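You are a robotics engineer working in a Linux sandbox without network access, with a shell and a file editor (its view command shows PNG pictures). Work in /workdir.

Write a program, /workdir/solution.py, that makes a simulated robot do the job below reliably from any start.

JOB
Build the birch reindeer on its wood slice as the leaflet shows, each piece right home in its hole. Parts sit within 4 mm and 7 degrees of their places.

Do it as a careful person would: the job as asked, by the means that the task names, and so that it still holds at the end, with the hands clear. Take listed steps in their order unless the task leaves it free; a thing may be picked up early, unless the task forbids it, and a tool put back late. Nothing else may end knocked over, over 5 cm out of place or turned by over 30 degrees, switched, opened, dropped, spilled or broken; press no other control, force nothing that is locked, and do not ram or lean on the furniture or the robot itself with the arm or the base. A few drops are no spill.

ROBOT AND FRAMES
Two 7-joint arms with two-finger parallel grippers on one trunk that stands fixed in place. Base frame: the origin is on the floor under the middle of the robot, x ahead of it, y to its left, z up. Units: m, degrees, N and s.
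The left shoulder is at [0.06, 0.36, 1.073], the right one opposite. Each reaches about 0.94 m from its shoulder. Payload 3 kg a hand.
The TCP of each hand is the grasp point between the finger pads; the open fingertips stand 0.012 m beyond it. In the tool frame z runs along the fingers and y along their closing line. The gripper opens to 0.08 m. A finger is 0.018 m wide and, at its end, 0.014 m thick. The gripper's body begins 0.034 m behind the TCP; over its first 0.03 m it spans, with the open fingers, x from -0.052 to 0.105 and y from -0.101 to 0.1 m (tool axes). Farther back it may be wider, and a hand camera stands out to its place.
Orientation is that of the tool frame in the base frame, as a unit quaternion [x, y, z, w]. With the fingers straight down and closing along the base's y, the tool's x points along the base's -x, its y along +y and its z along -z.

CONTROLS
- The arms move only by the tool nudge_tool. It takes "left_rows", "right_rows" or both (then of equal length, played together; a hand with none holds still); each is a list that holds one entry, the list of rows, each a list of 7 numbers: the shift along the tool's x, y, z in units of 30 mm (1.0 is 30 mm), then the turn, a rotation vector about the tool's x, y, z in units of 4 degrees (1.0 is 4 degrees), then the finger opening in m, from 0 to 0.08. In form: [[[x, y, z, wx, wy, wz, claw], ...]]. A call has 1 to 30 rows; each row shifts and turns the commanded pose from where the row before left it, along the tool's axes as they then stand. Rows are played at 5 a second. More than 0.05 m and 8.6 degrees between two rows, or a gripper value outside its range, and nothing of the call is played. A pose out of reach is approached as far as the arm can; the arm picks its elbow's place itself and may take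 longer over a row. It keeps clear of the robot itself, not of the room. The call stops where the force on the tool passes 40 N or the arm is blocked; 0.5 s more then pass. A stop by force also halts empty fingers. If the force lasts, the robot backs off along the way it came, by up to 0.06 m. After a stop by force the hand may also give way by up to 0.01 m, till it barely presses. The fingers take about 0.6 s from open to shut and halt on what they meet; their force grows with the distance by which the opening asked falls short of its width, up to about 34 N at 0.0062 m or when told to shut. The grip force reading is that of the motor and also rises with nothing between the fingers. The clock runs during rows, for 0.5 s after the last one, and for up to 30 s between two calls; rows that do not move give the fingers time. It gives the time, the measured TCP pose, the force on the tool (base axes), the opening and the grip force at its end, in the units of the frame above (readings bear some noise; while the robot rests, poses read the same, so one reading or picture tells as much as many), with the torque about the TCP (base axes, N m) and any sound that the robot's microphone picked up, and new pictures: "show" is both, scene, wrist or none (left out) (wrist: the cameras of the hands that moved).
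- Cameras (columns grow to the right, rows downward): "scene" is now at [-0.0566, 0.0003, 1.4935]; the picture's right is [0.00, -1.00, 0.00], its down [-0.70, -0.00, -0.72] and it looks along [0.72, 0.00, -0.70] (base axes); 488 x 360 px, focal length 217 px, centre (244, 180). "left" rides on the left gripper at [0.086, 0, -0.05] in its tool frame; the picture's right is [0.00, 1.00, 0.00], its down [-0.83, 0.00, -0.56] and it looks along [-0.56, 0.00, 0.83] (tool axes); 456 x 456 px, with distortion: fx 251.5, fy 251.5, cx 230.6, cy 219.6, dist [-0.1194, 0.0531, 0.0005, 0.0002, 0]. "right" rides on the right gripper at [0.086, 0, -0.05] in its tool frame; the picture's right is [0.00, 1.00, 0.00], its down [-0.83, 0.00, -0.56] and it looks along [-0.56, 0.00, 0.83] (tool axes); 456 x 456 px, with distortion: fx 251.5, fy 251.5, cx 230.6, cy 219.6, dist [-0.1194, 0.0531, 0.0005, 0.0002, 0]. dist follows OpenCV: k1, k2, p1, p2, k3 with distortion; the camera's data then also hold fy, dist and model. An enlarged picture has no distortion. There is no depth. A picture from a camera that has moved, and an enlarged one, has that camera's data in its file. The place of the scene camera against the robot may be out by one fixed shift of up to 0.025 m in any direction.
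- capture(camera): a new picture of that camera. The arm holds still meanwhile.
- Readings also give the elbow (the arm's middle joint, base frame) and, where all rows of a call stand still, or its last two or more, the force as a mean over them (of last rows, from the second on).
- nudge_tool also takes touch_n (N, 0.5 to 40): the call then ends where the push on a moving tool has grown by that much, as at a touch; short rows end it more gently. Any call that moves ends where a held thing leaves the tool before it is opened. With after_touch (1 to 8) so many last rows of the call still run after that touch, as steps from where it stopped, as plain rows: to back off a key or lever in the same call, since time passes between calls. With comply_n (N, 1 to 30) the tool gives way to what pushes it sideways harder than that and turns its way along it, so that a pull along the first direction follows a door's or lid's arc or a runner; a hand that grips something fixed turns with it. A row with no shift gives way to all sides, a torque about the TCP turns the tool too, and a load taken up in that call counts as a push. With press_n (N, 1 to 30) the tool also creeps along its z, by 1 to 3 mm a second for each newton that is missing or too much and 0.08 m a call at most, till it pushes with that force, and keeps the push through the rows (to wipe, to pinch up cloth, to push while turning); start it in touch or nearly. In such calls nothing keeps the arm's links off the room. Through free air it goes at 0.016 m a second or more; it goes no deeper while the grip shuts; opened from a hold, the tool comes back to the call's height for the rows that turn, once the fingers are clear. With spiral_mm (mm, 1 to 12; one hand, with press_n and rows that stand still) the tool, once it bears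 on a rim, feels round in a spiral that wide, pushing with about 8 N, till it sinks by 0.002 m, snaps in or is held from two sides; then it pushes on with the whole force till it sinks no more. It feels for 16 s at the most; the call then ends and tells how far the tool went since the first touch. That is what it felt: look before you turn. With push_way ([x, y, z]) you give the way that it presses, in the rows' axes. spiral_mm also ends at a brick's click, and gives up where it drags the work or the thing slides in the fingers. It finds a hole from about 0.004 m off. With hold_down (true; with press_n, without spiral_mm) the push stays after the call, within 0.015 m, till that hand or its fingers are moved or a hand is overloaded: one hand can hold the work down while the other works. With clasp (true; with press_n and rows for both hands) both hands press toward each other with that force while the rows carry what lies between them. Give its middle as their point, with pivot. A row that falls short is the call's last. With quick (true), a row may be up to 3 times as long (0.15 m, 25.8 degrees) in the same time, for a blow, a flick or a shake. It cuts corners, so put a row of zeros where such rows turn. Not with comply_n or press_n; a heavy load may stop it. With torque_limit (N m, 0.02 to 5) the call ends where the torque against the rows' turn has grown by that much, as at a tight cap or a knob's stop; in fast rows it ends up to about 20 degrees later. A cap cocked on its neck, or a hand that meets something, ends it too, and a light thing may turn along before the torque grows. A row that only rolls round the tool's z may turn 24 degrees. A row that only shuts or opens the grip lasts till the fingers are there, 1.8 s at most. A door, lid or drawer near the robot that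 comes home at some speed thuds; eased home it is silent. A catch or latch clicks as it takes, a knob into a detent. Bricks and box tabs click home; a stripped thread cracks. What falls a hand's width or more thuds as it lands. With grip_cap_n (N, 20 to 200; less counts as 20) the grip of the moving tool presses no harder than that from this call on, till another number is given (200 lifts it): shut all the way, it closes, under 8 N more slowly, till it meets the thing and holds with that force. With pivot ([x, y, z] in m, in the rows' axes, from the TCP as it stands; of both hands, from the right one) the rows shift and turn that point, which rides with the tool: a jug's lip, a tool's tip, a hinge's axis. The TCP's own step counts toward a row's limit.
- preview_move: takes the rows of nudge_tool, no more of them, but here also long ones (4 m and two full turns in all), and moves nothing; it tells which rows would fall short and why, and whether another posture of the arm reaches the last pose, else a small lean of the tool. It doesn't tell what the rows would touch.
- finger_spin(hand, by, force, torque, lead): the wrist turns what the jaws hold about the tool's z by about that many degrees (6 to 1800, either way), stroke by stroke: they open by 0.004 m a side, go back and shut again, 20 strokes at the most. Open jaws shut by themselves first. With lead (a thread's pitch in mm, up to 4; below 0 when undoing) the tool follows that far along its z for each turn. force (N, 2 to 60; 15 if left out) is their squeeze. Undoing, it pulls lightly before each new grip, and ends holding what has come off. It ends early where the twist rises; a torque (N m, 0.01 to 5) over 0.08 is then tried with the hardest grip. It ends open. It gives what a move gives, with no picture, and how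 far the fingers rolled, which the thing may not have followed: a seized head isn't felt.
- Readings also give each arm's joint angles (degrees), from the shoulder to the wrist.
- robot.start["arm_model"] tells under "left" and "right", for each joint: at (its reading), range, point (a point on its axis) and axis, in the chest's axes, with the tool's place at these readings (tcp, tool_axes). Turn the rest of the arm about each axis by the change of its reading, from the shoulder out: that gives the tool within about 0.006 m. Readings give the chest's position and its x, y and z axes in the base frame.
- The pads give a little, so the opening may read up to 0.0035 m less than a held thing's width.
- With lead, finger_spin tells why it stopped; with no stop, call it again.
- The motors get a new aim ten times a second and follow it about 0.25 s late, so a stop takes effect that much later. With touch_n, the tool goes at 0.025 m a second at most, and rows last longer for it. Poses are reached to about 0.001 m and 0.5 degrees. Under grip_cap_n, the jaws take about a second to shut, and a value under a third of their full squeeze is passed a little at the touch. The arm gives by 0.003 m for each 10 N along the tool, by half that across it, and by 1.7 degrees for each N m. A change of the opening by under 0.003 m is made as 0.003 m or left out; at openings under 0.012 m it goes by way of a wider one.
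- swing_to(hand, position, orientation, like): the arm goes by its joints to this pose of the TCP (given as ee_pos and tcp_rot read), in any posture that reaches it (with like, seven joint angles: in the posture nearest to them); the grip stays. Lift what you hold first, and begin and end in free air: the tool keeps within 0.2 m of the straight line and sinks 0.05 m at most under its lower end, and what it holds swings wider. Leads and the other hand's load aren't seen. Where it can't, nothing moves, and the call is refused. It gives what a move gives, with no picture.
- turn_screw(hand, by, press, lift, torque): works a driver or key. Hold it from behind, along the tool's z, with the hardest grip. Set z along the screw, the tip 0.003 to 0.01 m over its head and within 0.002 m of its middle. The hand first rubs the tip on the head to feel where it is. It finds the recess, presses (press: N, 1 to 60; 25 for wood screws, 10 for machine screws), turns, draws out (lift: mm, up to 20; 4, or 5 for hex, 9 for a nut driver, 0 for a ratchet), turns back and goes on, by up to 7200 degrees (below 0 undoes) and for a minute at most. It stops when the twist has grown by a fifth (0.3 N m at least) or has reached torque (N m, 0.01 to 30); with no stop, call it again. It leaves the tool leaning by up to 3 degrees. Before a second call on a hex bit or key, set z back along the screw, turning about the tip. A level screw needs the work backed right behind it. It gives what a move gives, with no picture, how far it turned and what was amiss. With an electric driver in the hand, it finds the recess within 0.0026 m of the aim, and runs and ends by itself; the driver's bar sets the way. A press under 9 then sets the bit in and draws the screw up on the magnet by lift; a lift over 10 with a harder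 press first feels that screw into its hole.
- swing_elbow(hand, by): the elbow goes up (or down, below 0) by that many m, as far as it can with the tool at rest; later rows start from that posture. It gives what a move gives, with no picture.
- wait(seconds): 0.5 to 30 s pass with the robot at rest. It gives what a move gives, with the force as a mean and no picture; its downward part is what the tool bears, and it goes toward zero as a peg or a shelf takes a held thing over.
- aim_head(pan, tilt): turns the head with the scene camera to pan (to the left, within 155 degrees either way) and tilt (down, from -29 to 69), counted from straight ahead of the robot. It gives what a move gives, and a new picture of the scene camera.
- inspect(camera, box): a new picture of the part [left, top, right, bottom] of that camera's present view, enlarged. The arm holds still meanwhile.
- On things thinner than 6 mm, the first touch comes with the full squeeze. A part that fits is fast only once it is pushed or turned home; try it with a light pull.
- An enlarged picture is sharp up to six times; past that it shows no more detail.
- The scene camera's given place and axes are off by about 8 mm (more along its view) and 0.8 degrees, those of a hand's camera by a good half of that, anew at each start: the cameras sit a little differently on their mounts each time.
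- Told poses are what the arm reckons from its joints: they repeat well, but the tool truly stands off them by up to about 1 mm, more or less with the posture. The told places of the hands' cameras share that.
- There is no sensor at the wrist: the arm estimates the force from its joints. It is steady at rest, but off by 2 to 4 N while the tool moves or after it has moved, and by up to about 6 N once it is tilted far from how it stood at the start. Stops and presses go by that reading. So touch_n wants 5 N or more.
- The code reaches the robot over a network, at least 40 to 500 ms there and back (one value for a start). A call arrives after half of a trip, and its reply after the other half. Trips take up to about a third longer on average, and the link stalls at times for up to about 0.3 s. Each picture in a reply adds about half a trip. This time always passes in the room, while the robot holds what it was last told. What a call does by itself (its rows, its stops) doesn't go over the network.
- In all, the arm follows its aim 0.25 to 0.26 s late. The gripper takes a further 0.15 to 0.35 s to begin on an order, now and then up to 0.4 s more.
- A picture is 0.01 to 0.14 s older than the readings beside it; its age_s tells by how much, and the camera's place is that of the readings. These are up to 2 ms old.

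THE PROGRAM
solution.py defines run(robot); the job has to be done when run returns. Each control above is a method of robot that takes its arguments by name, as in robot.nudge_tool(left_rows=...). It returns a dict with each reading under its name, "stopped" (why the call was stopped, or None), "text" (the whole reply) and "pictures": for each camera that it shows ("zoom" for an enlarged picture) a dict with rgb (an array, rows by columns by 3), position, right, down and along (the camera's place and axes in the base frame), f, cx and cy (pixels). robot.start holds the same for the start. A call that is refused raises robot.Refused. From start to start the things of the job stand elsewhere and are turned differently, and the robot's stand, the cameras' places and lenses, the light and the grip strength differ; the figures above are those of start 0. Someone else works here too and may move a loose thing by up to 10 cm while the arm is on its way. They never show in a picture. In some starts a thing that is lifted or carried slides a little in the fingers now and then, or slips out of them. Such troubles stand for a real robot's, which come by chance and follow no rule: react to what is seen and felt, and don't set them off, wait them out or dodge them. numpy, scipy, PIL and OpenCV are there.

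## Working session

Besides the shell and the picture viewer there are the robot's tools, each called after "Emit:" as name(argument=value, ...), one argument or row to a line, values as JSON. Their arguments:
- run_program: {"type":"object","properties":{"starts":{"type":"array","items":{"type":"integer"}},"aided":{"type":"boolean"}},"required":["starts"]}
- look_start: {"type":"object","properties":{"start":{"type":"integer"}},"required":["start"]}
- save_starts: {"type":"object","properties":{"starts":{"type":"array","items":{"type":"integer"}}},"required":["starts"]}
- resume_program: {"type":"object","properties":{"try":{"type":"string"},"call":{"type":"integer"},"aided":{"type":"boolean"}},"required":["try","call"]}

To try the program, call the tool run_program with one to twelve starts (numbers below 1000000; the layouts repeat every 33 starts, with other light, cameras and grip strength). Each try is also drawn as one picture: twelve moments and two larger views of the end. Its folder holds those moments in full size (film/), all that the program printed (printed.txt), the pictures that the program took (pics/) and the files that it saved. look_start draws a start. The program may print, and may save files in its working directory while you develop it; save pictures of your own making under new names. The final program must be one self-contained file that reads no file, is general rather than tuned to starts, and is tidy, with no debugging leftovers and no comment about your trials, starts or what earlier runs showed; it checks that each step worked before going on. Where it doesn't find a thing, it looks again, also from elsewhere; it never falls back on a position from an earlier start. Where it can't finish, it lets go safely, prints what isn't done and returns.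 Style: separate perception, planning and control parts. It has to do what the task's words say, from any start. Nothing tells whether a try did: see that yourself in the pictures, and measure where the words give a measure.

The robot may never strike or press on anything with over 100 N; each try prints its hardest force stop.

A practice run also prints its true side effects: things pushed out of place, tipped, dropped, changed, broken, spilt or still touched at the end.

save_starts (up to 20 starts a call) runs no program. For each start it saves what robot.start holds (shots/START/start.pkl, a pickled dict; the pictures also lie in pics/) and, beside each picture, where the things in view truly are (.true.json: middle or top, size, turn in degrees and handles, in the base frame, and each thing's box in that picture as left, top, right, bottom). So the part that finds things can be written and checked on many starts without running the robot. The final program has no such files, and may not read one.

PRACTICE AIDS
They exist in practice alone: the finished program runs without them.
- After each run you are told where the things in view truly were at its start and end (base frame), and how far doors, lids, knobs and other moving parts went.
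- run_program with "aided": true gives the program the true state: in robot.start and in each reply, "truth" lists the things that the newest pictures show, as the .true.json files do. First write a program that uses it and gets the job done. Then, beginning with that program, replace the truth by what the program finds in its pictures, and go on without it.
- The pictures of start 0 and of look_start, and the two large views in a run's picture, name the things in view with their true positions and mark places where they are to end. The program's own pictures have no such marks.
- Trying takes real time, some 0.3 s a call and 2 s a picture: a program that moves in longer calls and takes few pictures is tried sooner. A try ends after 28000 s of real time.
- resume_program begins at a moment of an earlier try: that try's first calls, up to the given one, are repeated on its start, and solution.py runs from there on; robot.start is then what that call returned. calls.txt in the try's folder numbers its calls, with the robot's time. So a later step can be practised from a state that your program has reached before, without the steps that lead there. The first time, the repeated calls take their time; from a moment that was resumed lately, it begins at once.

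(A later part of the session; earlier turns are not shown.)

```bash
cd /workdir && ls && cat build.sh && wc -l src/* dev/*.py && cat src/00_head.py src/10_geometry.py
```

```text
build.sh
dev
lay.py
mont.py
pics
plotlay.py
prog.py
runs
shots
solution.py
src
start0
#!/bin/bash
cd /workdir; cat src/*.py > prog.py; cp prog.py solution.py
if [ "$1" = dev ]; then cat dev/rec2.py >> solution.py; fi
python -c "import ast;ast.parse(open('/workdir/solution.py').read())"
   25 src/00_head.py
  169 src/10_geometry.py
  247 src/20_models.py
  223 src/30_perception.py
  155 src/35_edges.py
   52 dev/ba0.py
   39 dev/col.py
   25 dev/e1.py
   29 dev/e2.py
   39 dev/e3.py
   33 dev/e4.py
   70 dev/e5.py
   57 dev/e6.py
   48 dev/e7.py
   60 dev/e8.py
   24 dev/e9.py
   39 dev/kin_dev.py
   83 dev/lib0.py
    9 dev/load.py
   72 dev/meas.py
   30 dev/meas_antler.py
   19 dev/meas_tab.py
   37 dev/reach.py
   21 dev/rec.py
  125 dev/shapes_dev.py
   12 dev/t1.py
   15 dev/t2.py
   33 dev/tedge.py
   18 dev/thand.py
   53 dev/tsurvey.py
    9 dev/vsurvey.py
 1870 total
"""Builds the birch reindeer on its wood slice, in the leaflet's order.

Parts: geometry, part models, perception, planning, control, and the job itself.
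Lengths are in m, angles in degrees, poses are 4x4 matrices in the robot's base frame.
"""
import functools
import itertools
from dataclasses import dataclass, field

import cv2
import numpy as np
from scipy import ndimage
from scipy.optimize import least_squares
from scipy.spatial.transform import Rotation

MM = 0.001
HANDS = ("left", "right")
X, Y, Z = np.eye(3)
WORKSPACE = ((0.46, 1.02), (-0.52, 0.64))   # the stretch of x and y that the hands can work on
TABLE_GUESS = 0.74                          # the table's height, till it is measured
TALLEST = 0.275                             # the leaflets' height


class Trouble(Exception):
    """A step did not work out; the message says what was seen or felt."""


# ======================================================================================
# Geometry
# ======================================================================================

def unit(v):
    v = np.asarray(v, float)
    return v / np.maximum(np.linalg.norm(v, axis=-1, keepdims=True), 1e-12)


def frame(rotation=None, position=(0, 0, 0)):
    pose = np.eye(4)
    if rotation is not None:
        pose[:3, :3] = rotation
    pose[:3, 3] = position
    return pose


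def shift(x=0.0, y=0.0, z=0.0):
    return frame(None, (x, y, z))


def turn(axis, degrees):
    return frame(Rotation.from_rotvec(unit(axis) * np.radians(degrees)).as_matrix())


def inverse(pose):
    return frame(pose[:3, :3].T, -pose[:3, :3].T @ pose[:3, 3])


def apply(pose, points):
    return np.asarray(points) @ pose[:3, :3].T + pose[:3, 3]


def moved(pose, offset):
    """The pose shifted by an offset in base axes."""
    return shift(*offset) @ pose


def twisted(pose, step):
    """The pose after a small shift and rotation vector (radians), both in its own axes."""
    return pose @ frame(Rotation.from_rotvec(step[3:]).as_matrix(), step[:3])


def nudged(pose, steps, axes=np.eye(3)):
    """The pose after each of many small shifts and turns about its origin, given in other axes."""
    poses = np.tile(pose, (len(steps), 1, 1))
    poses[:, :3, :3] = Rotation.from_rotvec(steps[:, 3:] @ axes.T).as_matrix() @ pose[:3, :3]
    poses[:, :3, 3] += steps[:, :3] @ axes.T
    return poses


def difference(a, b):
    """The step for which twisted(a, step) is b."""
    rel = inverse(a) @ b
    return np.r_[rel[:3, 3], Rotation.from_matrix(rel[:3, :3]).as_rotvec()]


def gap(a, b):
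    """Distance and angle between two poses."""
    step = difference(a, b)
    return np.linalg.norm(step[:3]), np.degrees(np.linalg.norm(step[3:]))


def angle_between(u, v):
    return np.degrees(np.arccos(np.clip(unit(u) @ unit(v), -1, 1)))


def heading(direction):
    return np.degrees(np.arctan2(direction[1], direction[0]))


def wrap(degrees):
    return (degrees + 180) % 360 - 180


def swing(u, v):
    """The smallest rotation that takes direction u to direction v."""
    axis = np.cross(u, v)
    return turn(axis, angle_between(u, v)) if np.linalg.norm(axis) > 1e-9 else np.eye(4)


@dataclass
class Solid:
    """A box, optionally cut round: about one axis (a cylinder) or about its origin (a ball)."""
    low: np.ndarray
    high: np.ndarray
    pose: np.ndarray = field(default_factory=lambda: np.eye(4))
    round_axes: np.ndarray = None
    radius: float = 0.0

    def at(self, pose):
        return Solid(self.low, self.high, pose @ self.pose, self.round_axes, self.radius)

    def grown(self, margin):
        return Solid(self.low - margin, self.high + margin, self.pose, self.round_axes, self.radius + margin)

    def local(self, points):
        return (points - self.pose[:3, 3]) @ self.pose[:3, :3]

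    def distance(self, points):
        """Signed distance of points from the surface, never overrated."""
        p = self.local(points)
        out = np.maximum(self.low - p, p - self.high)
        if self.round_axes is not None:
            radial = np.linalg.norm(p * self.round_axes, axis=-1, keepdims=True) - self.radius
            flat = np.where(self.round_axes > 0, out, -1.0).max(-1, keepdims=True)
            along = np.where(self.round_axes > 0, -1.0, out).max(-1, keepdims=True)
            out = np.concatenate([np.maximum(radial, flat), along], -1)
        return np.linalg.norm(np.maximum(out, 0), axis=-1) + np.minimum(out.max(-1), 0)

    def span(self, origin, directions):
        """How far along rays from one origin they enter and leave; enter > leave for a miss."""
        o, d = self.local(origin), directions @ self.pose[:3, :3]
        d = np.where(np.abs(d) < 1e-9, 1e-9, d)
        a, b = (self.low - o) / d, (self.high - o) / d
        enter, leave = np.minimum(a, b).max(-1), np.maximum(a, b).min(-1)
        if self.round_axes is not None:
            o, d = o * self.round_axes, d * self.round_axes
            square = (d * d).sum(-1)
            middle = -(d @ o) / square
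            half = middle ** 2 - (o @ o - self.radius ** 2) / square
            root = np.sqrt(np.maximum(half, 0))
            enter = np.where(half > 0, np.maximum(enter, middle - root), np.inf)
            leave = np.minimum(leave, middle + root)
        return enter, leave

    def surface(self, spacing):
        """Points spread over the surface."""
        counts = np.ceil((self.high - self.low) / spacing).astype(int) + 1
        ticks = [np.linspace(a, b, n) for a, b, n in zip(self.low, self.high, counts)]
        p = np.stack(np.meshgrid(*ticks, indexing="ij"), -1).reshape(-1, 3)
        p = p[(np.isclose(p, self.low) | np.isclose(p, self.high)).any(1)]
        if self.round_axes is not None:
            radial = np.linalg.norm(p * self.round_axes, axis=1, keepdims=True)
            p = p * np.where(self.round_axes > 0, np.minimum(1, self.radius / (radial + 1e-9)), 1)
        return apply(self.pose, p)


def box(low, high):
    return Solid(np.array(low) * MM, np.array(high) * MM)


def rod(radius, bottom, top):
    """An upright cylinder; sizes in mm, as for box, log and ball."""
    return Solid(np.array([-radius, -radius, bottom]) * MM, np.array([radius, radius, top]) * MM,
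                 round_axes=X + Y, radius=radius * MM)


def log(radius, length, flat):
    """A cylinder along x, cut flat so far under its axis."""
    return Solid(np.array([-length / 2, -radius, -flat]) * MM, np.array([length / 2, radius, radius]) * MM,
                 round_axes=Y + Z, radius=radius * MM)


def ball(radius):
    return Solid(-np.ones(3) * radius * MM, np.ones(3) * radius * MM, round_axes=np.ones(3), radius=radius * MM)


def hidden(eye, points, solids, slack=0.6 * MM):
    """Which points one of the solids hides from the eye."""
    reach = np.linalg.norm(points - eye, axis=-1)
    directions = (points - eye) / reach[..., None]
    covered = np.zeros(reach.shape, bool)
    for solid in solids:
        enter, leave = solid.span(eye, directions)
        covered |= np.minimum(leave, reach) - np.maximum(enter, 0) > slack
    return covered
```

```bash
cd /workdir && cat src/20_models.py
```

```text
# ======================================================================================
# Models of the kit and of the gripper (sizes in mm)
#
# A part's z points out of the hole that it sits in, and a log's x the way the reindeer faces.
# An edge is an array of samples: a point, the tangent there, and the way to its dark side, if any.
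# ======================================================================================

PALE, RED, DARK, NOT_TABLE = range(4)
DOWN = frame(np.diag([-1.0, 1.0, -1.0]))
SPINS = [turn(Z, a) for a in range(0, 360, 15)]
LEG_HOLES = [(42, 11), (42, -11), (-42, 11), (-42, -11)]


def at_mm(x=0.0, y=0.0, z=0.0):
    return shift(x * MM, y * MM, z * MM)


def circle(centre, radius, axis=Z, count=36, dark=False):
    u = unit(np.cross(axis, Y if abs(axis[1]) < 0.9 else X))
    t = np.linspace(0, 2 * np.pi, count, endpoint=False)[:, None]
    out = np.cos(t) * u + np.sin(t) * np.cross(axis, u)
    return np.stack([(np.array(centre) + radius * out) * MM, np.cross(axis, out), -out * dark], 1)


def segment(a, b, count, dark=(0, 0, 0)):
    a, b = np.array(a, float), np.array(b, float)
    points = a + (np.arange(count)[:, None] + 0.7) / (count + 0.4) * (b - a)
    return np.stack([points * MM, np.tile(unit(b - a), (count, 1)), np.tile(dark, (count, 1))], 1)


def slot(x, y, length, width):
    middle = np.array([x, y, 0])
    corners = [middle + (i * width / 2, j * length / 2, 0) for i, j in ((1, 1), (-1, 1), (-1, -1), (1, -1))]
    return np.concatenate([segment(a, b, 5, unit(middle - (a + b) / 2))
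                           for a, b in zip(corners, corners[1:] + corners[:1])])


def draped(edge, radius):
    """An edge drawn in plan, laid onto the top of a log of this radius."""
    y = edge[:, 0, 1]
    z = np.sqrt((radius * MM) ** 2 - y ** 2)
    edge[:, 0, 2] = z
    edge[:, 1:, 2] = -edge[:, 1:, 1] * (y / z)[:, None]
    return edge


def placed_edge(pose, edge):
    edge = edge @ pose[:3, :3].T
    edge[:, 0] += pose[:3, 3]
    return edge


def log_edges(radius, length, flat):
    half = np.sqrt(radius ** 2 - flat ** 2)
    edges = []
    for s in (1, -1):
        end = circle((s * length / 2, 0, 0), radius, X, 48)
        edges += [end[end[:, 0, 2] > -flat * MM],
                  segment((s * length / 2, -half, -flat), (s * length / 2, half, -flat), 12),
                  segment((-length / 2, s * half, -flat), (length / 2, s * half, -flat), 16)]
    return edges


def box_edges(solid, spacing=2.0):
    corners = np.array(list(itertools.product(*zip(solid.low, solid.high))))
    return [segment(apply(solid.pose, a) / MM, apply(solid.pose, b) / MM, int(np.linalg.norm(b - a) / MM / spacing) + 1)
            for a, b in itertools.combinations(corners, 2) if np.count_nonzero(a != b) == 1]


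def silhouette(solid, eye):
    """The edge along which the eye's rays graze a round solid."""
    across, r = solid.local(eye) / MM * solid.round_axes, solid.radius / MM
    distance = max(np.linalg.norm(across), r * 1.01)
    centre, spread = unit(across) * r * r / distance, r * np.sqrt(1 - (r / distance) ** 2)
    if solid.round_axes.all():
        return placed_edge(solid.pose, circle(centre, spread, unit(across), 48))
    axis = 1 - solid.round_axes
    side = spread * np.cross(axis, unit(across))
    a, b = axis * solid.low / MM + centre, axis * solid.high / MM + centre
    count = int(np.clip(np.linalg.norm(b - a) / 1.2, 12, 36))
    edge = np.concatenate([segment(a + s * side, b + s * side, count) for s in (1, -1)])
    return placed_edge(solid.pose, edge[(edge[:, 0] >= solid.low - 1e-6).all(1)])


@dataclass(eq=False)
class Grip:
    """Where the tool stands in a part's frame, how wide the part is there, and how much it is disliked."""
    pose: np.ndarray
    width: float
    cost: float


def grips_at(points, width, tilts, both_ways=True, roll=0, cost=0.0):
    """Grips that close along the part's y (turned by roll about x), tilted about that line."""
    return [Grip(turn(X, roll) @ at_mm(x, 0, z) @ turn(Y, sign * tilt) @ turn(Z, way) @ DOWN, width * MM,
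                 cost + extra + 0.012 * tilt)
            for x, z, extra in points for tilt in tilts for sign in ((1, -1) if tilt % 180 else (1,))
            for way in ((0, 180) if both_ways else (0,))]


@dataclass(eq=False)
class Kind:
    """All that is known beforehand about one kind of thing."""
    name: str
    colour: int
    solids: list
    rests: list                                       # poses on a table at z = 0, the usual one first
    edges: list = field(default_factory=list)
    rounded: list = field(default_factory=list)       # solids whose silhouette shows
    spots: list = field(default_factory=list)         # dark marks
    spins: bool = False                               # it is the same all round its z
    twins: list = field(default_factory=list)         # other turns that leave it the same
    grips: list = field(default_factory=list)
    entry: float = 0.0                                # how far it travels from its hole's mouth to home
    count: int = 1

    def __post_init__(self):
        self.points = np.concatenate([s.surface(4 * MM) for s in self.solids])
        self.size = np.linalg.norm(self.points, axis=1).max()
        self.symmetries = np.array([twin @ spin for twin in [np.eye(4)] + self.twins
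                                    for spin in (SPINS if self.spins else SPINS[:1])])

    def distance(self, points):
        return np.min([s.distance(points) for s in self.solids], 0)

    def apart(self, a, b):
        """How far the shape at one pose lies from the shape at another, at the most."""
        marks = np.array([self.points[:, 2].min() * Z, self.points[:, 2].max() * Z]) if self.spins else self.points[::7]
        return np.linalg.norm(apply(a, marks) - apply(b, marks), axis=1).max()

    def outline(self, pose, eye):
        """The edges that can be seen from the eye, in the part's own frame."""
        eye = apply(inverse(pose), eye)
        edge = np.concatenate(self.edges + [silhouette(s, eye) for s in self.rounded])
        return edge[(self.distance(edge[:, 0]) > -0.25 * MM) & ~hidden(eye, edge[:, 0], self.solids)]


def peg_kind(name, radius, length, standing, entry, count):
    half = length / 2
    shank = rod(radius, 2 - half, half - 2)
    return Kind(name, PALE, [shank, rod(radius - 2, -half, half)],
                [at_mm(z=standing + half), at_mm(z=radius) @ turn(Y, 90)],
                [circle((0, 0, s * z), r, count=24) for s in (1, -1) for z, r in ((half, radius - 2), (half - 2, radius))],
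                [shank], spins=True, twins=[turn(Y, 180)], entry=entry * MM, count=count,
                grips=grips_at([(0, half - 11, 0), (0, half - 4, 0.3)], 2 * radius, range(0, 91, 15), False))


def log_kind(name, radius, length, flat, features, spots, entry, knobs=()):
    trunk, half = log(radius, length, flat), length / 2
    places = [(f * (half - 14), rise, 1.2 * abs(f) + 0.04 * rise) for f in np.linspace(-1, 1, 7) for rise in (0, 5)]
    grips = grips_at(places, 2 * radius, (0, 10, 20, 30, 45, 60))
    grips += grips_at([(s * (half - 14), 0, 2) for s in (1, -1)], 2 * radius, (90, 135, 180))
    return Kind(name, PALE, [trunk, *knobs],
                [at_mm(z=flat), at_mm(z=radius) @ turn(X, 180), at_mm(z=half) @ turn(Y, 90), at_mm(z=half) @ turn(Y, -90)],
                log_edges(radius, length, flat) + features, [trunk, *knobs], spots, grips=grips, entry=entry * MM)


def pin_kind(name, colour, radius, length):
    head, shank = ball(radius), rod(2.5, 2 - length, 0)
    lean = np.degrees(np.arcsin((radius - 2.4) / (length - 2)))
    return Kind(name, colour, [head, shank, rod(1.3, -length, 0)],
                [at_mm(z=length), at_mm(z=radius) @ turn(Y, 90 - lean)],
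                [circle((0, 0, -length), 1.25, count=12), circle((0, 0, 2 - length), 2.5, count=12)], [head, shank],
                spins=True, entry=(length - radius) * MM,
                grips=grips_at([(0, 0, 0)], 2 * radius, range(0, 91, 10), False))


def antler_kind():
    def bar(a, b, width):
        along = np.array([b[0] - a[0], 0, b[1] - a[1]])
        return box((-width / 2, -2, 0), (width / 2, 2, np.linalg.norm(along))).at(at_mm(a[0], 0, a[1]) @ swing(Z, along))

    solids = [box((-4, -2, -14), (4, 2, 0)), box((-2.7, -0.9, -16), (2.7, 0.9, -13)), bar((0, 0), (22.2, 54.6), 6.9),
              bar((7.5, 16.3), (33.3, 23.8), 5.5), bar((14.5, 34.2), (37.7, 41.9), 5.5), bar((8.3, 24), (1.8, 49.1), 5.5)]
    grips = grips_at([(8, 28, 0), (13, 36, 0.2), (18, 46, 0.6), (4, 40, 0.8), (28, 40, 1.0)], 4, (0, 15, 30, 45, 60))
    grips += grips_at([(0, -8, 1.5)], 4, (120, 150, 180))
    grips += [Grip(at_mm(z=-8) @ turn(Z, side) @ g.pose, g.width, g.cost)
              for side in (90, -90) for g in grips_at([(0, 0, 2)], 8, (60, 90, 120))]
    grips += [Grip(g.pose @ at_mm(z=-11.2), g.width, g.cost) for g in grips if g.width > 4 * MM]
    return Kind("antler", DARK, solids, [at_mm(z=20.5), at_mm(z=2) @ turn(X, 90), at_mm(z=2) @ turn(X, -90)],
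                [edge for s in solids for edge in box_edges(s)], grips=grips, entry=16 * MM, count=2)


SLICE = Kind("slice", NOT_TABLE, [rod(78, -24, 0)], [at_mm(z=24)],
             [circle((0, 0, 0), 78, count=60)] + [circle((x, y, 0), 6.2, count=24, dark=True) for x, y in LEG_HOLES],
             spots=[(x, y, 0) for x, y in LEG_HOLES])
LEG = peg_kind("leg", 6, 85, standing=6, entry=14, count=4)
NECK = peg_kind("neck", 8, 60, standing=0, entry=18, count=1)
BODY = log_kind("body", 26, 135, 17,
                [draped(circle((44, 0, 0), 8.15, dark=True), 26), draped(circle((-54, 0, 0), 2.65, count=20, dark=True), 26)]
                + [circle((x, y, -17), 6.2, count=12, dark=True) for x, y in LEG_HOLES],
                [(44, 0, 26), (-54, 0, 26)], entry=12)
HEAD = log_kind("head", 20, 72, 14,
                [draped(slot(-14, y, 8.4, 4.4), 20) for y in (7.5, -7.5)]
                + [circle((36, 0, 0), 2.65, X, 20, dark=True), circle((-14, 0, -14), 8.15, dark=True)],
                [(-14, 6, 19), (-14, -6, 19), (12, 14, 15), (12, -14, 15), (-14, 0, -14)], entry=14,
                knobs=[ball(3).at(at_mm(12, y, 13.4)) for y in (13.4, -13.4)])
COLLAR = Kind("collar", RED, [rod(15, -7, 7)], [at_mm(z=7), at_mm(z=15) @ turn(Y, 90)],
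              [circle((0, 0, z), r) for z in (7, -7) for r in (15, 9)], [rod(15, -7, 7)],
              spins=True, twins=[turn(Y, 180)], entry=42 * MM,
              grips=grips_at([(0, 7, 0), (0, 9, 0.2)], 30, (0, 15, 30, 45), False) + grips_at([(0, 0, 1)], 30, (45, 90), False))
TAIL = pin_kind("tail", PALE, 11, 29.5)
NOSE = pin_kind("nose", RED, 10, 26.5)
ANTLER = antler_kind()
LEG_BLOCK = Kind("leg block", NOT_TABLE, [box((-75, -47.5, -20), (75, 47.5, 0))], [at_mm(z=20)])
ANTLER_BLOCK = Kind("antler block", NOT_TABLE, [box((-25, -88, -20), (25, 88, 0))], [at_mm(z=20)])
KINDS = [SLICE, LEG_BLOCK, ANTLER_BLOCK, BODY, HEAD, LEG, NECK, TAIL, COLLAR, NOSE, ANTLER]


@dataclass(eq=False)
class Thing:
    kind: Kind
    pose: np.ndarray

    @property
    def position(self):
        return self.pose[:3, 3]

    @property
    def solids(self):
        return [s.at(self.pose) for s in self.kind.solids]

    @property
    def points(self):
        return apply(self.pose, self.kind.points)


FULLY_OPEN = 0.08
FINGERTIP = 12.4 * MM
PALM = [box((-20, -101, -60), (20, 101, -34)), box((-31, -101, -115), (31, 101, -58)),
        box((-52, -35, -90), (-28, 35, -45)), rod(48, -200, -100), box((-40, -40, -165), (88, 40, -115))]
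CAMERA_HOUSING = [box((73, -14, -85), (108, 14, -49)), box((20, -14, -100), (90, 14, -62))]
CAMERA_MOUNT = frame(np.array([[0, -0.8271, -0.5621], [1, 0, 0], [0, -0.5621, 0.8271]]), (0.086, 0, -0.05))


def finger_solids(opening):
    """The fingers in the tool frame; the pad's far corners are cut off."""
    w = opening / MM / 2
    finger = [box((-9, w, -10), (9, w + 14, 9.6)), box((-6.6, w, -10), (6.6, w + 14, FINGERTIP / MM)),
              box((-10.5, w + 4, -36), (10.5, w + 27, -20)), box((-10, w + 3, -20), (10, w + 20, -9))]
    return finger + [s.at(turn(Z, 180)) for s in finger]


def gripper_solids(opening):
    return finger_solids(opening) + PALM + CAMERA_HOUSING
```

```bash
cd /workdir && cat src/30_perception.py src/35_edges.py
```

```text
# ======================================================================================
# Perception
# ======================================================================================

@dataclass(eq=False)
class View:
    """An undistorted picture from a hand's camera, and how that hand stood."""
    image: np.ndarray
    focal: float
    centre: np.ndarray
    hand: str
    tool: np.ndarray
    opening: float
    mount: np.ndarray

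    @property
    def camera(self):
        return self.tool @ self.mount

    @property
    def eye(self):
        return self.camera[:3, 3]

    @property
    def hand_solids(self):
        return [s.at(self.tool) for s in finger_solids(self.opening) + PALM[:1]]

    def project(self, points):
        """Pixels and depths of points."""
        p = apply(inverse(self.camera), points)
        depth = np.maximum(p[..., 2], 1e-3)
        return p[..., :2] / depth[..., None] * self.focal + self.centre, depth

    def inside(self, pixels, margin=0):
        return ((pixels >= margin) & (pixels < np.array(self.image.shape[1::-1]) - 1 - margin)).all(-1)

    def covered(self, solids, margin):
        """The pixels that show these solids, or lie within a margin of them."""
        mask = np.zeros(self.image.shape[:2], np.uint8)
        for solid in solids:
            pixels, depth = self.project(solid.surface(10 * MM))
            if (depth > 0.01).any():
                cv2.fillConvexPoly(mask, cv2.convexHull(pixels[depth > 0.01].astype(np.int32)), 1)
        return cv2.dilate(mask, np.ones((2 * margin + 1,) * 2, np.uint8)) > 0


# ---------- the whole table, by colour ----------

def ramp(values, low, high):
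    return np.clip((values - low) / (high - low), 0, 1)


def colour_shares(image):
    """How far each pixel is of each colour class, judged against the table, which is the bluest thing."""
    logs = np.log(cv2.GaussianBlur(image, (0, 0), 0.7) + 4)
    warmth, redness = logs[..., 0] - logs[..., 2], 0.5 * (logs[..., 0] + logs[..., 2]) - logs[..., 1]
    warmth = warmth - np.median(warmth[warmth < np.percentile(warmth, 5) + 0.2])
    light = logs.mean(-1)
    dip = cv2.morphologyEx(light, cv2.MORPH_BLACKHAT, cv2.getStructuringElement(cv2.MORPH_ELLIPSE, (27, 27)))
    solid, red, brown = ramp(warmth, 0.16, 0.32), ramp(redness, 0.15, 0.35), ramp(warmth, 0.76, 0.9)
    dark = ramp(dip, 0.2, 0.5) * ramp(warmth, 0.1, 0.25) * (1 - red)
    return np.stack([solid * (1 - brown) * (1 - red), red * solid, dark, solid])


def spread(points, count):
    """An even selection of so many points."""
    return points[np.linspace(0, len(points) - 1, min(count, len(points))).astype(int)]


class Template:
    """Points at which a thing in a given rest shows its colour, lacks it, and has dark marks."""

    def __init__(self, kind, rest):
        self.kind, self.rest = kind, rest
        low, high = apply(rest, kind.points).min(0), apply(rest, kind.points).max(0)
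        floor = 22 * MM if kind in (LEG, ANTLER) and rest is kind.rests[0] else 2 * MM
        box_low = np.maximum(low - 5 * MM, (-1, -1, floor))
        local = apply(inverse(rest), np.random.default_rng(0).uniform(box_low, high + 5 * MM, (40000, 3)))
        depth = kind.distance(local)
        core = kind.solids[0].distance(local) if kind in (NOSE, TAIL) else depth
        inside, outside = (core < -0.8 * MM) & (core > -4 * MM), (depth > 2 * MM) & (depth < 5 * MM)
        eyes = [apply(inverse(rest) @ turn(Z, a), (400, 0, 900)) for a in range(0, 360, 45)]
        outside &= sum(~hidden(eye, local - unit(eye), kind.solids) for eye in eyes) >= 3
        if kind is COLLAR:
            radial = np.hypot(local[:, 0], local[:, 1])
            inside, outside = inside & (radial > 10 * MM), outside | ((radial < 4 * MM) & (depth < 0))
        self.inside, self.outside = spread(local[inside], 90), spread(local[outside], 90)
        spots = np.array(kind.spots).reshape(-1, 3) * MM
        self.spots = spots[apply(rest, spots)[:, 2] > high[2] - 8 * MM]
        self.anchor = apply(rest, np.array((11, 0, 27)) * MM if kind is ANTLER else np.zeros(3))
        self.round = kind.spins and abs(rest[2, 2]) > 0.99
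        self.half_width = 2.5 * MM if kind is ANTLER else (high - low)[:2].min() / 2


class Survey:
    """What a set of wide views shows of the table."""

    def __init__(self, views, table):
        self.views, self.table = views, table
        self.shares = [colour_shares(v.image) for v in views]
        self.blind = [v.covered(v.hand_solids, 12) for v in views]
        self.random = np.random.default_rng(0)

    def sample(self, points, colour, blind=None):
        """Over the views that show each point: the mean and the least share of a colour, and the least
        share of anything but table. All are nan where no view shows the point."""
        total, count = np.zeros((2,) + points.shape[:-1], np.float32)
        least, solid = np.ones((2,) + points.shape[:-1], np.float32)
        for view, shares, mask in zip(self.views, self.shares, blind or self.blind):
            pixels, _ = view.project(points)
            seen = view.inside(pixels)
            u, v = (pixels[seen] + 0.5).astype(int).T
            seen[seen] = shown = ~mask[v, u]
            u, v = u[shown], v[shown]
            total[seen] += shares[colour][v, u]
            count[seen] += 1
            least[seen] = np.minimum(least[seen], shares[colour][v, u])
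            solid[seen] = np.minimum(solid[seen], shares[NOT_TABLE][v, u])
        return np.where(count > 0, [total / np.maximum(count, 1), least, solid], np.nan)

    def grid(self, spacing, height):
        (x0, x1), (y0, y1) = WORKSPACE
        return np.stack(np.meshgrid(np.arange(x0, x1, spacing), np.arange(y0, y1, spacing), self.table + height,
                                    indexing="ij"), -1)[:, :, 0]

    def score(self, template, poses):
        """How well a thing at each of these poses agrees with the views, from 0 to a little over 1."""
        def at(points):
            return points @ poses[:, :3, :3].transpose(0, 2, 1) + poses[:, None, :3, 3]

        colour = template.kind.colour
        mean, _, solid = self.sample(at(template.inside), colour)
        inside = np.nan_to_num(mean * (0.4 + 0.6 * solid), nan=0.3).mean(1)
        outside = np.nan_to_num(self.sample(at(template.outside), colour)[1], nan=0.5).mean(1)
        score = inside * (1 - outside)
        if len(template.spots):
            score *= 0.8 + 0.3 * np.nan_to_num(self.sample(at(template.spots), DARK)[0]).mean(1)
        return score

    def seeds(self, template, level):
        """Poses worth a try: the middles of patches of the right colour and breadth, at all headings."""
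        spacing = 2 * MM if template.half_width < 16 * MM else 4 * MM
        grid = self.grid(spacing, level + template.anchor[2])
        mean, _, solid = self.sample(grid, template.kind.colour)
        patch = (mean > 0.55) & (solid > 0.3)
        if template.kind is not ANTLER:
            holes, count = ndimage.label(~patch)
            small = ndimage.sum_labels(~patch, holes, np.arange(count + 1)) * spacing ** 2 < 900 * MM ** 2
            patch |= small[holes]
        breadth = ndimage.distance_transform_edt(patch) * spacing
        ridge = breadth >= ndimage.maximum_filter(breadth, 3) - 0.3 * spacing
        places = grid[ridge & (breadth > 0.5 * template.half_width) & (breadth < 1.4 * template.half_width + 5 * MM)]
        headings = [0] if template.round else range(0, 360, 12)
        poses = np.array([turn(Z, a) @ moved(template.rest, -template.anchor) for a in headings])
        poses = np.repeat(poses[None], len(places), 0)
        poses[..., :3, 3] += places[:, None]
        return poses.reshape(-1, 4, 4)

    def polish(self, template, pose, free):
        """Climbs to the best score near a pose; a free thing may also rise and lean."""
        reach = np.array([3 * MM, 3 * MM, 4 * MM * free, 0.15 * free, 0.15 * free, 0.12 * (not template.round)])
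        for scale in (1, 1, 0.7, 0.5, 0.3, 0.2) * (1 + free):
            steps = self.random.normal(size=(40, 6)) * reach * scale
            steps[0] = 0
            poses = nudged(pose, steps)
            scores = self.score(template, poses)
            pose = poses[scores.argmax()]
        return scores.max(), pose

    def candidates(self, template, level=0.0, free=False):
        poses = self.seeds(template, level)
        found = []
        if len(poses):
            scores = self.score(template, poses)
            while len(found) < 2 * template.kind.count + 3 and scores.max() > 0.2:
                best = poses[scores.argmax()]
                found.append((*self.polish(template, best, free), template))
                near = np.linalg.norm(poses[:, :3, 3] - best[:3, 3], axis=1) < 14 * MM
                scores[near & (poses[:, :3, 0] @ best[:3, 0] > 0.5)] = 0
        return found

    def find(self, wanted, known):
        """Looks for so many things of each kind, in their usual rests first; they may not overlap known ones."""
        things = []

        def missing(kind):
            return wanted[kind] - sum(t.kind is kind for t in things)

        def accept(found, least):
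            for score, pose, template in sorted(found, key=lambda f: -f[0]):
                core = apply(pose, template.inside)
                overlap = max([np.mean(t.kind.distance(apply(inverse(t.pose), core)) < 0) for t in known + things] + [0])
                if score > least and missing(template.kind) and overlap < 0.2:
                    things.append(Thing(template.kind, pose))

        usual = [c for kind in wanted if missing(kind) for c in self.candidates(template_of(kind, 0))]
        accept(usual, 0.62)
        fallen = [(score - 0.05, pose, template) for kind in wanted if missing(kind) and kind.grips
                  for rest in range(len(kind.rests)) for level in (0, 21 * MM)
                  for score, pose, template in self.candidates(template_of(kind, rest), level, True)]
        accept(usual + fallen, 0.3)
        return things

    def clutter(self, things):
        """Points over all else that stands on the table, as high as the views leave room for it."""
        solids = [s for t in things for s in t.solids]
        blind = [mask | v.covered(solids, 5) for v, mask in zip(self.views, self.blind)]
        grid = self.grid(6 * MM, 0)
        standing = ndimage.binary_opening(self.sample(grid + 6 * MM * Z, NOT_TABLE, blind)[1] > 0.4, np.ones((2, 2)))
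        points = [np.zeros((0, 3))]
        for height in np.arange(0.01, TALLEST, 0.01):
            rim = standing & ~ndimage.binary_erosion(standing)
            under = standing.copy()
            standing[standing] = ~(self.sample(grid[standing] + height * Z, NOT_TABLE, blind)[1] < 0.4)
            points.append(grid[rim | (under & ~standing)] + height * Z)
        return np.concatenate(points + [grid[standing][::3] + TALLEST * Z])


@functools.cache
def template_of(kind, rest):
    return Template(kind, kind.rests[rest])


# ---------- one thing, by its edges ----------

@dataclass
class Leeway:
    """How far a thing may be from its expected pose: along and about three axes, in mm and degrees."""
    shifts: tuple
    turns: tuple
    axes: np.ndarray = field(default_factory=lambda: np.eye(3))

    @property
    def sigma(self):
        return np.r_[np.array(self.shifts) * MM, np.radians(self.turns)]


@dataclass
class Sighting:
    pose: np.ndarray
    support: float          # the share of its visible edges that the picture bears out


class EdgeFinder:
    """Fits the edges of a known shape to one view."""

    def __init__(self, view, blockers):
        self.view = view
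        self.blockers = [s.grown(0.7 * MM) for s in view.hand_solids + blockers]
        self.image = cv2.GaussianBlur(view.image, (0, 0), 0.7)

    def visible_edge(self, kind, pose):
        edge = placed_edge(pose, kind.outline(pose, self.view.eye))
        pixels, _ = self.view.project(edge[:, 0])
        ends, _ = self.view.project(edge[:, 0] + 0.1 * MM * unit(edge[:, 1]))
        length = np.linalg.norm(ends - pixels, axis=1)
        return edge[self.view.inside(pixels, 4) & (length > 0.15 * length.max(initial=0))
                    & ~hidden(self.view.eye, edge[:, 0], self.blockers, 0)]

    def in_picture(self, edge):
        """Pixels, depths and normals of edge samples; a normal points away from the dark side."""
        pixels, depth = self.view.project(edge[:, 0])
        normal = unit(self.view.project(edge[:, 0] + 0.1 * MM * edge[:, 1])[0] - pixels)[:, ::-1] * [1, -1]
        darker = self.view.project(edge[:, 0] + 0.1 * MM * edge[:, 2])[0] - pixels
        return pixels, depth, normal * np.where((normal * darker).sum(1) > 0, -1, 1)[:, None]

    def nearest_edges(self, pixels, normal, signed, reach):
        """For each sample, the offset along its normal to the likeliest edge, and that edge's strength."""
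        stride = max(1.0, reach / 12)
        steps = np.arange(-int(reach / stride) - 5, int(reach / stride) + 6) * stride
        profile = 0
        for side in (-2.0, 0.0, 2.0):
            at = pixels[:, None] + steps[:, None] * normal[:, None] + side * (normal[:, ::-1] * [1, -1])[:, None]
            profile = profile + cv2.remap(self.image, at.astype(np.float32), None, cv2.INTER_LINEAR,
                                          borderMode=cv2.BORDER_REPLICATE) / 3
        slope = ndimage.gaussian_filter1d(profile, 1.2, axis=1, order=1)
        relative = slope / (ndimage.uniform_filter1d(profile, 9, axis=1) + 8)
        light = relative.mean(-1)
        tint = np.linalg.norm(relative - light[..., None], axis=-1)
        strength = np.where(signed[:, None], np.maximum(light, 0), np.hypot(light, 2.5 * tint))
        peak = (strength >= ndimage.maximum_filter1d(strength, 3, axis=1)) & (np.abs(steps) <= reach)
        merit = np.sqrt(np.minimum(strength, 0.25)) * np.exp(-0.5 * (steps / (0.8 * reach)) ** 2) * peak
        best, rows = np.clip(merit.argmax(1), 3, len(steps) - 4), np.arange(len(pixels))
        near = best[:, None] + np.arange(-3, 4)
        rise = (slope[rows[:, None], near] * unit(slope[rows, best])[:, None]).sum(-1)
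        rise = np.maximum(rise - 0.55 * rise.max(1, keepdims=True), 0) + 1e-9
        return (rise * steps[near]).sum(1) / rise.sum(1), strength[rows, best] * (merit.max(1) > 0)

    def fit(self, kind, pose, guess, leeway):
        """Pulls a pose onto the nearest edges, held back by the guess and its leeway."""
        axes, sigma, view = leeway.axes, leeway.sigma, self.view
        support = 0.0
        for reach in np.array((1.6, 1.1, 0.7, 0.5, 0.5)) * MM:
            edge = self.visible_edge(kind, pose)
            if len(edge) < 12:
                return Sighting(pose, 0.0)
            pixels, depth, normal = self.in_picture(edge)
            pixel_size = depth / view.focal
            offset, strength = self.nearest_edges(pixels, normal, edge[:, 2].any(1), max(4.0, reach / pixel_size.mean()))
            rays = np.c_[(pixels - view.centre) / view.focal, np.ones(len(edge))]
            across = np.c_[normal, -(normal * rays[:, :2]).sum(1)] @ view.camera[:3, :3].T
            slopes = np.c_[across @ axes, np.cross(edge[:, 0] - pose[:3, 3], across) @ axes]
            wanted, found = offset * pixel_size, ramp(strength, 0.008, 0.03)
            turned = Rotation.from_matrix(pose[:3, :3] @ guess[:3, :3].T).as_rotvec()
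            strayed = np.r_[(pose[:3, 3] - guess[:3, 3]) @ axes, turned @ axes]
            scale, step = np.maximum(reach / 3.5, 0.6 * pixel_size), np.zeros(6)
            for _ in range(5):
                weight = found / (1 + ((wanted - slopes @ step) / scale) ** 2) ** 1.5 / (0.35 * MM) ** 2
                step = np.linalg.solve(slopes.T @ (weight[:, None] * slopes) + np.diag(sigma ** -2),
                                       slopes.T @ (weight * wanted) - strayed / sigma ** 2)
            pose = nudged(pose, step[None], axes)[0]
            miss = np.abs(wanted - slopes @ step) / np.maximum(0.25 * MM, pixel_size)
            support = np.sum(found * (1 - ramp(miss, 0.7, 1.3))) / (len(edge) + 4)
        return Sighting(pose, support)

    def likely_poses(self, kind, guess, leeway, count):
        """A few distinct poses within the leeway whose edges lie on strong edges of the picture."""
        edge = spread(self.visible_edge(kind, guess), 160)
        if len(edge) < 12:
            return []
        _, depth, normal = self.in_picture(edge)
        blur = max(1.0, 0.6 * MM * self.view.focal / depth.mean())
        logs = np.log(cv2.GaussianBlur(self.image, (0, 0), blur) + 8)
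        logs = 2.5 * logs - 1.5 * logs.mean(-1, keepdims=True)
        dv, du = np.gradient(logs * blur, axis=(0, 1))
        tensor = np.stack([(du * du).mean(-1), 2 * (du * dv).mean(-1), (dv * dv).mean(-1)], -1)
        form = np.c_[normal[:, 0] ** 2, normal[:, 0] * normal[:, 1], normal[:, 1] ** 2]
        local = apply(inverse(guess), edge[:, 0])
        random, sigma = np.random.default_rng(0), leeway.sigma

        def rate(steps):
            poses = nudged(guess, steps, leeway.axes)
            pixels, _ = self.view.project(local @ poses[:, :3, :3].transpose(0, 2, 1) + poses[:, None, :3, 3])
            u, v = np.clip(pixels + 0.5, 0, len(self.image) - 1).astype(int).transpose(2, 0, 1)
            there = tensor[v, u]
            across, whole = (there * form).sum(-1), there[..., 0] + there[..., 2]
            aligned = np.maximum(2 * across / (whole + 1e-9) - 1, 0) ** 2
            return (aligned * np.sqrt(whole / (whole + 0.07 ** 2))).mean(1) - 0.004 * ((steps / sigma) ** 2).sum(1)

        steps = random.normal(size=(2500, 6)) * sigma
        fine = np.minimum(sigma, np.r_[[1.2 * MM] * 3, [1.5 * MM / kind.size] * 3])
        for scale in (1.0, 0.5):
            steps = steps[np.argsort(-rate(steps))[:60]]
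            steps = np.concatenate([steps, np.repeat(steps, 12, 0) + random.normal(size=(720, 6)) * fine * scale])
        chosen = []
        for pose in nudged(guess, steps[np.argsort(-rate(steps))], leeway.axes):
            if all(kind.apart(pose, other) > 2.5 * MM for other in chosen):
                chosen.append(pose)
            if len(chosen) == count:
                break
        return chosen

    def measure(self, kind, guess, leeway):
        """The best sighting of a thing of this kind near the guess."""
        starts = [guess] + self.likely_poses(kind, guess, leeway, 3)
        sightings = [self.fit(kind, start, guess, leeway) for start in starts]
        return max(sightings, key=lambda s: s.support - 0.004 * kind.apart(s.pose, guess) / MM)


def calibrate(views, sightings):
    """The camera's mount and the slice's pose that best explain where each view saw the slice's holes."""
    holes = np.array(SLICE.spots) * MM
    seen = [apply(inverse(view.camera), apply(sighting.pose, holes)) for view, sighting in zip(views, sightings)]
    level = frame(turn(Z, heading(sightings[0].pose[:3, 0]))[:3, :3], sightings[0].pose[:3, 3])

    def unpack(x):
        return twisted(CAMERA_MOUNT, x[:6]), twisted(level, np.r_[x[6:9], 0, 0, x[9]])

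    def errors(x):
        mount, pose = unpack(x)
        expected = [apply(inverse(view.tool @ mount), apply(pose, holes)) for view in views]
        misses = [e[:, :2] - s[:, :2] / s[:, 2:] * e[:, 2:] for e, s in zip(expected, seen)]
        return np.r_[np.ravel(misses) / (0.2 * MM), x[:3] / (5 * MM), x[3:6] / np.radians(0.6)]

    solution = least_squares(errors, np.zeros(10), x_scale=MM, loss="soft_l1")
    return *unpack(solution.x), 0.2 * MM * np.sqrt(np.mean(solution.fun[:-6] ** 2))
```

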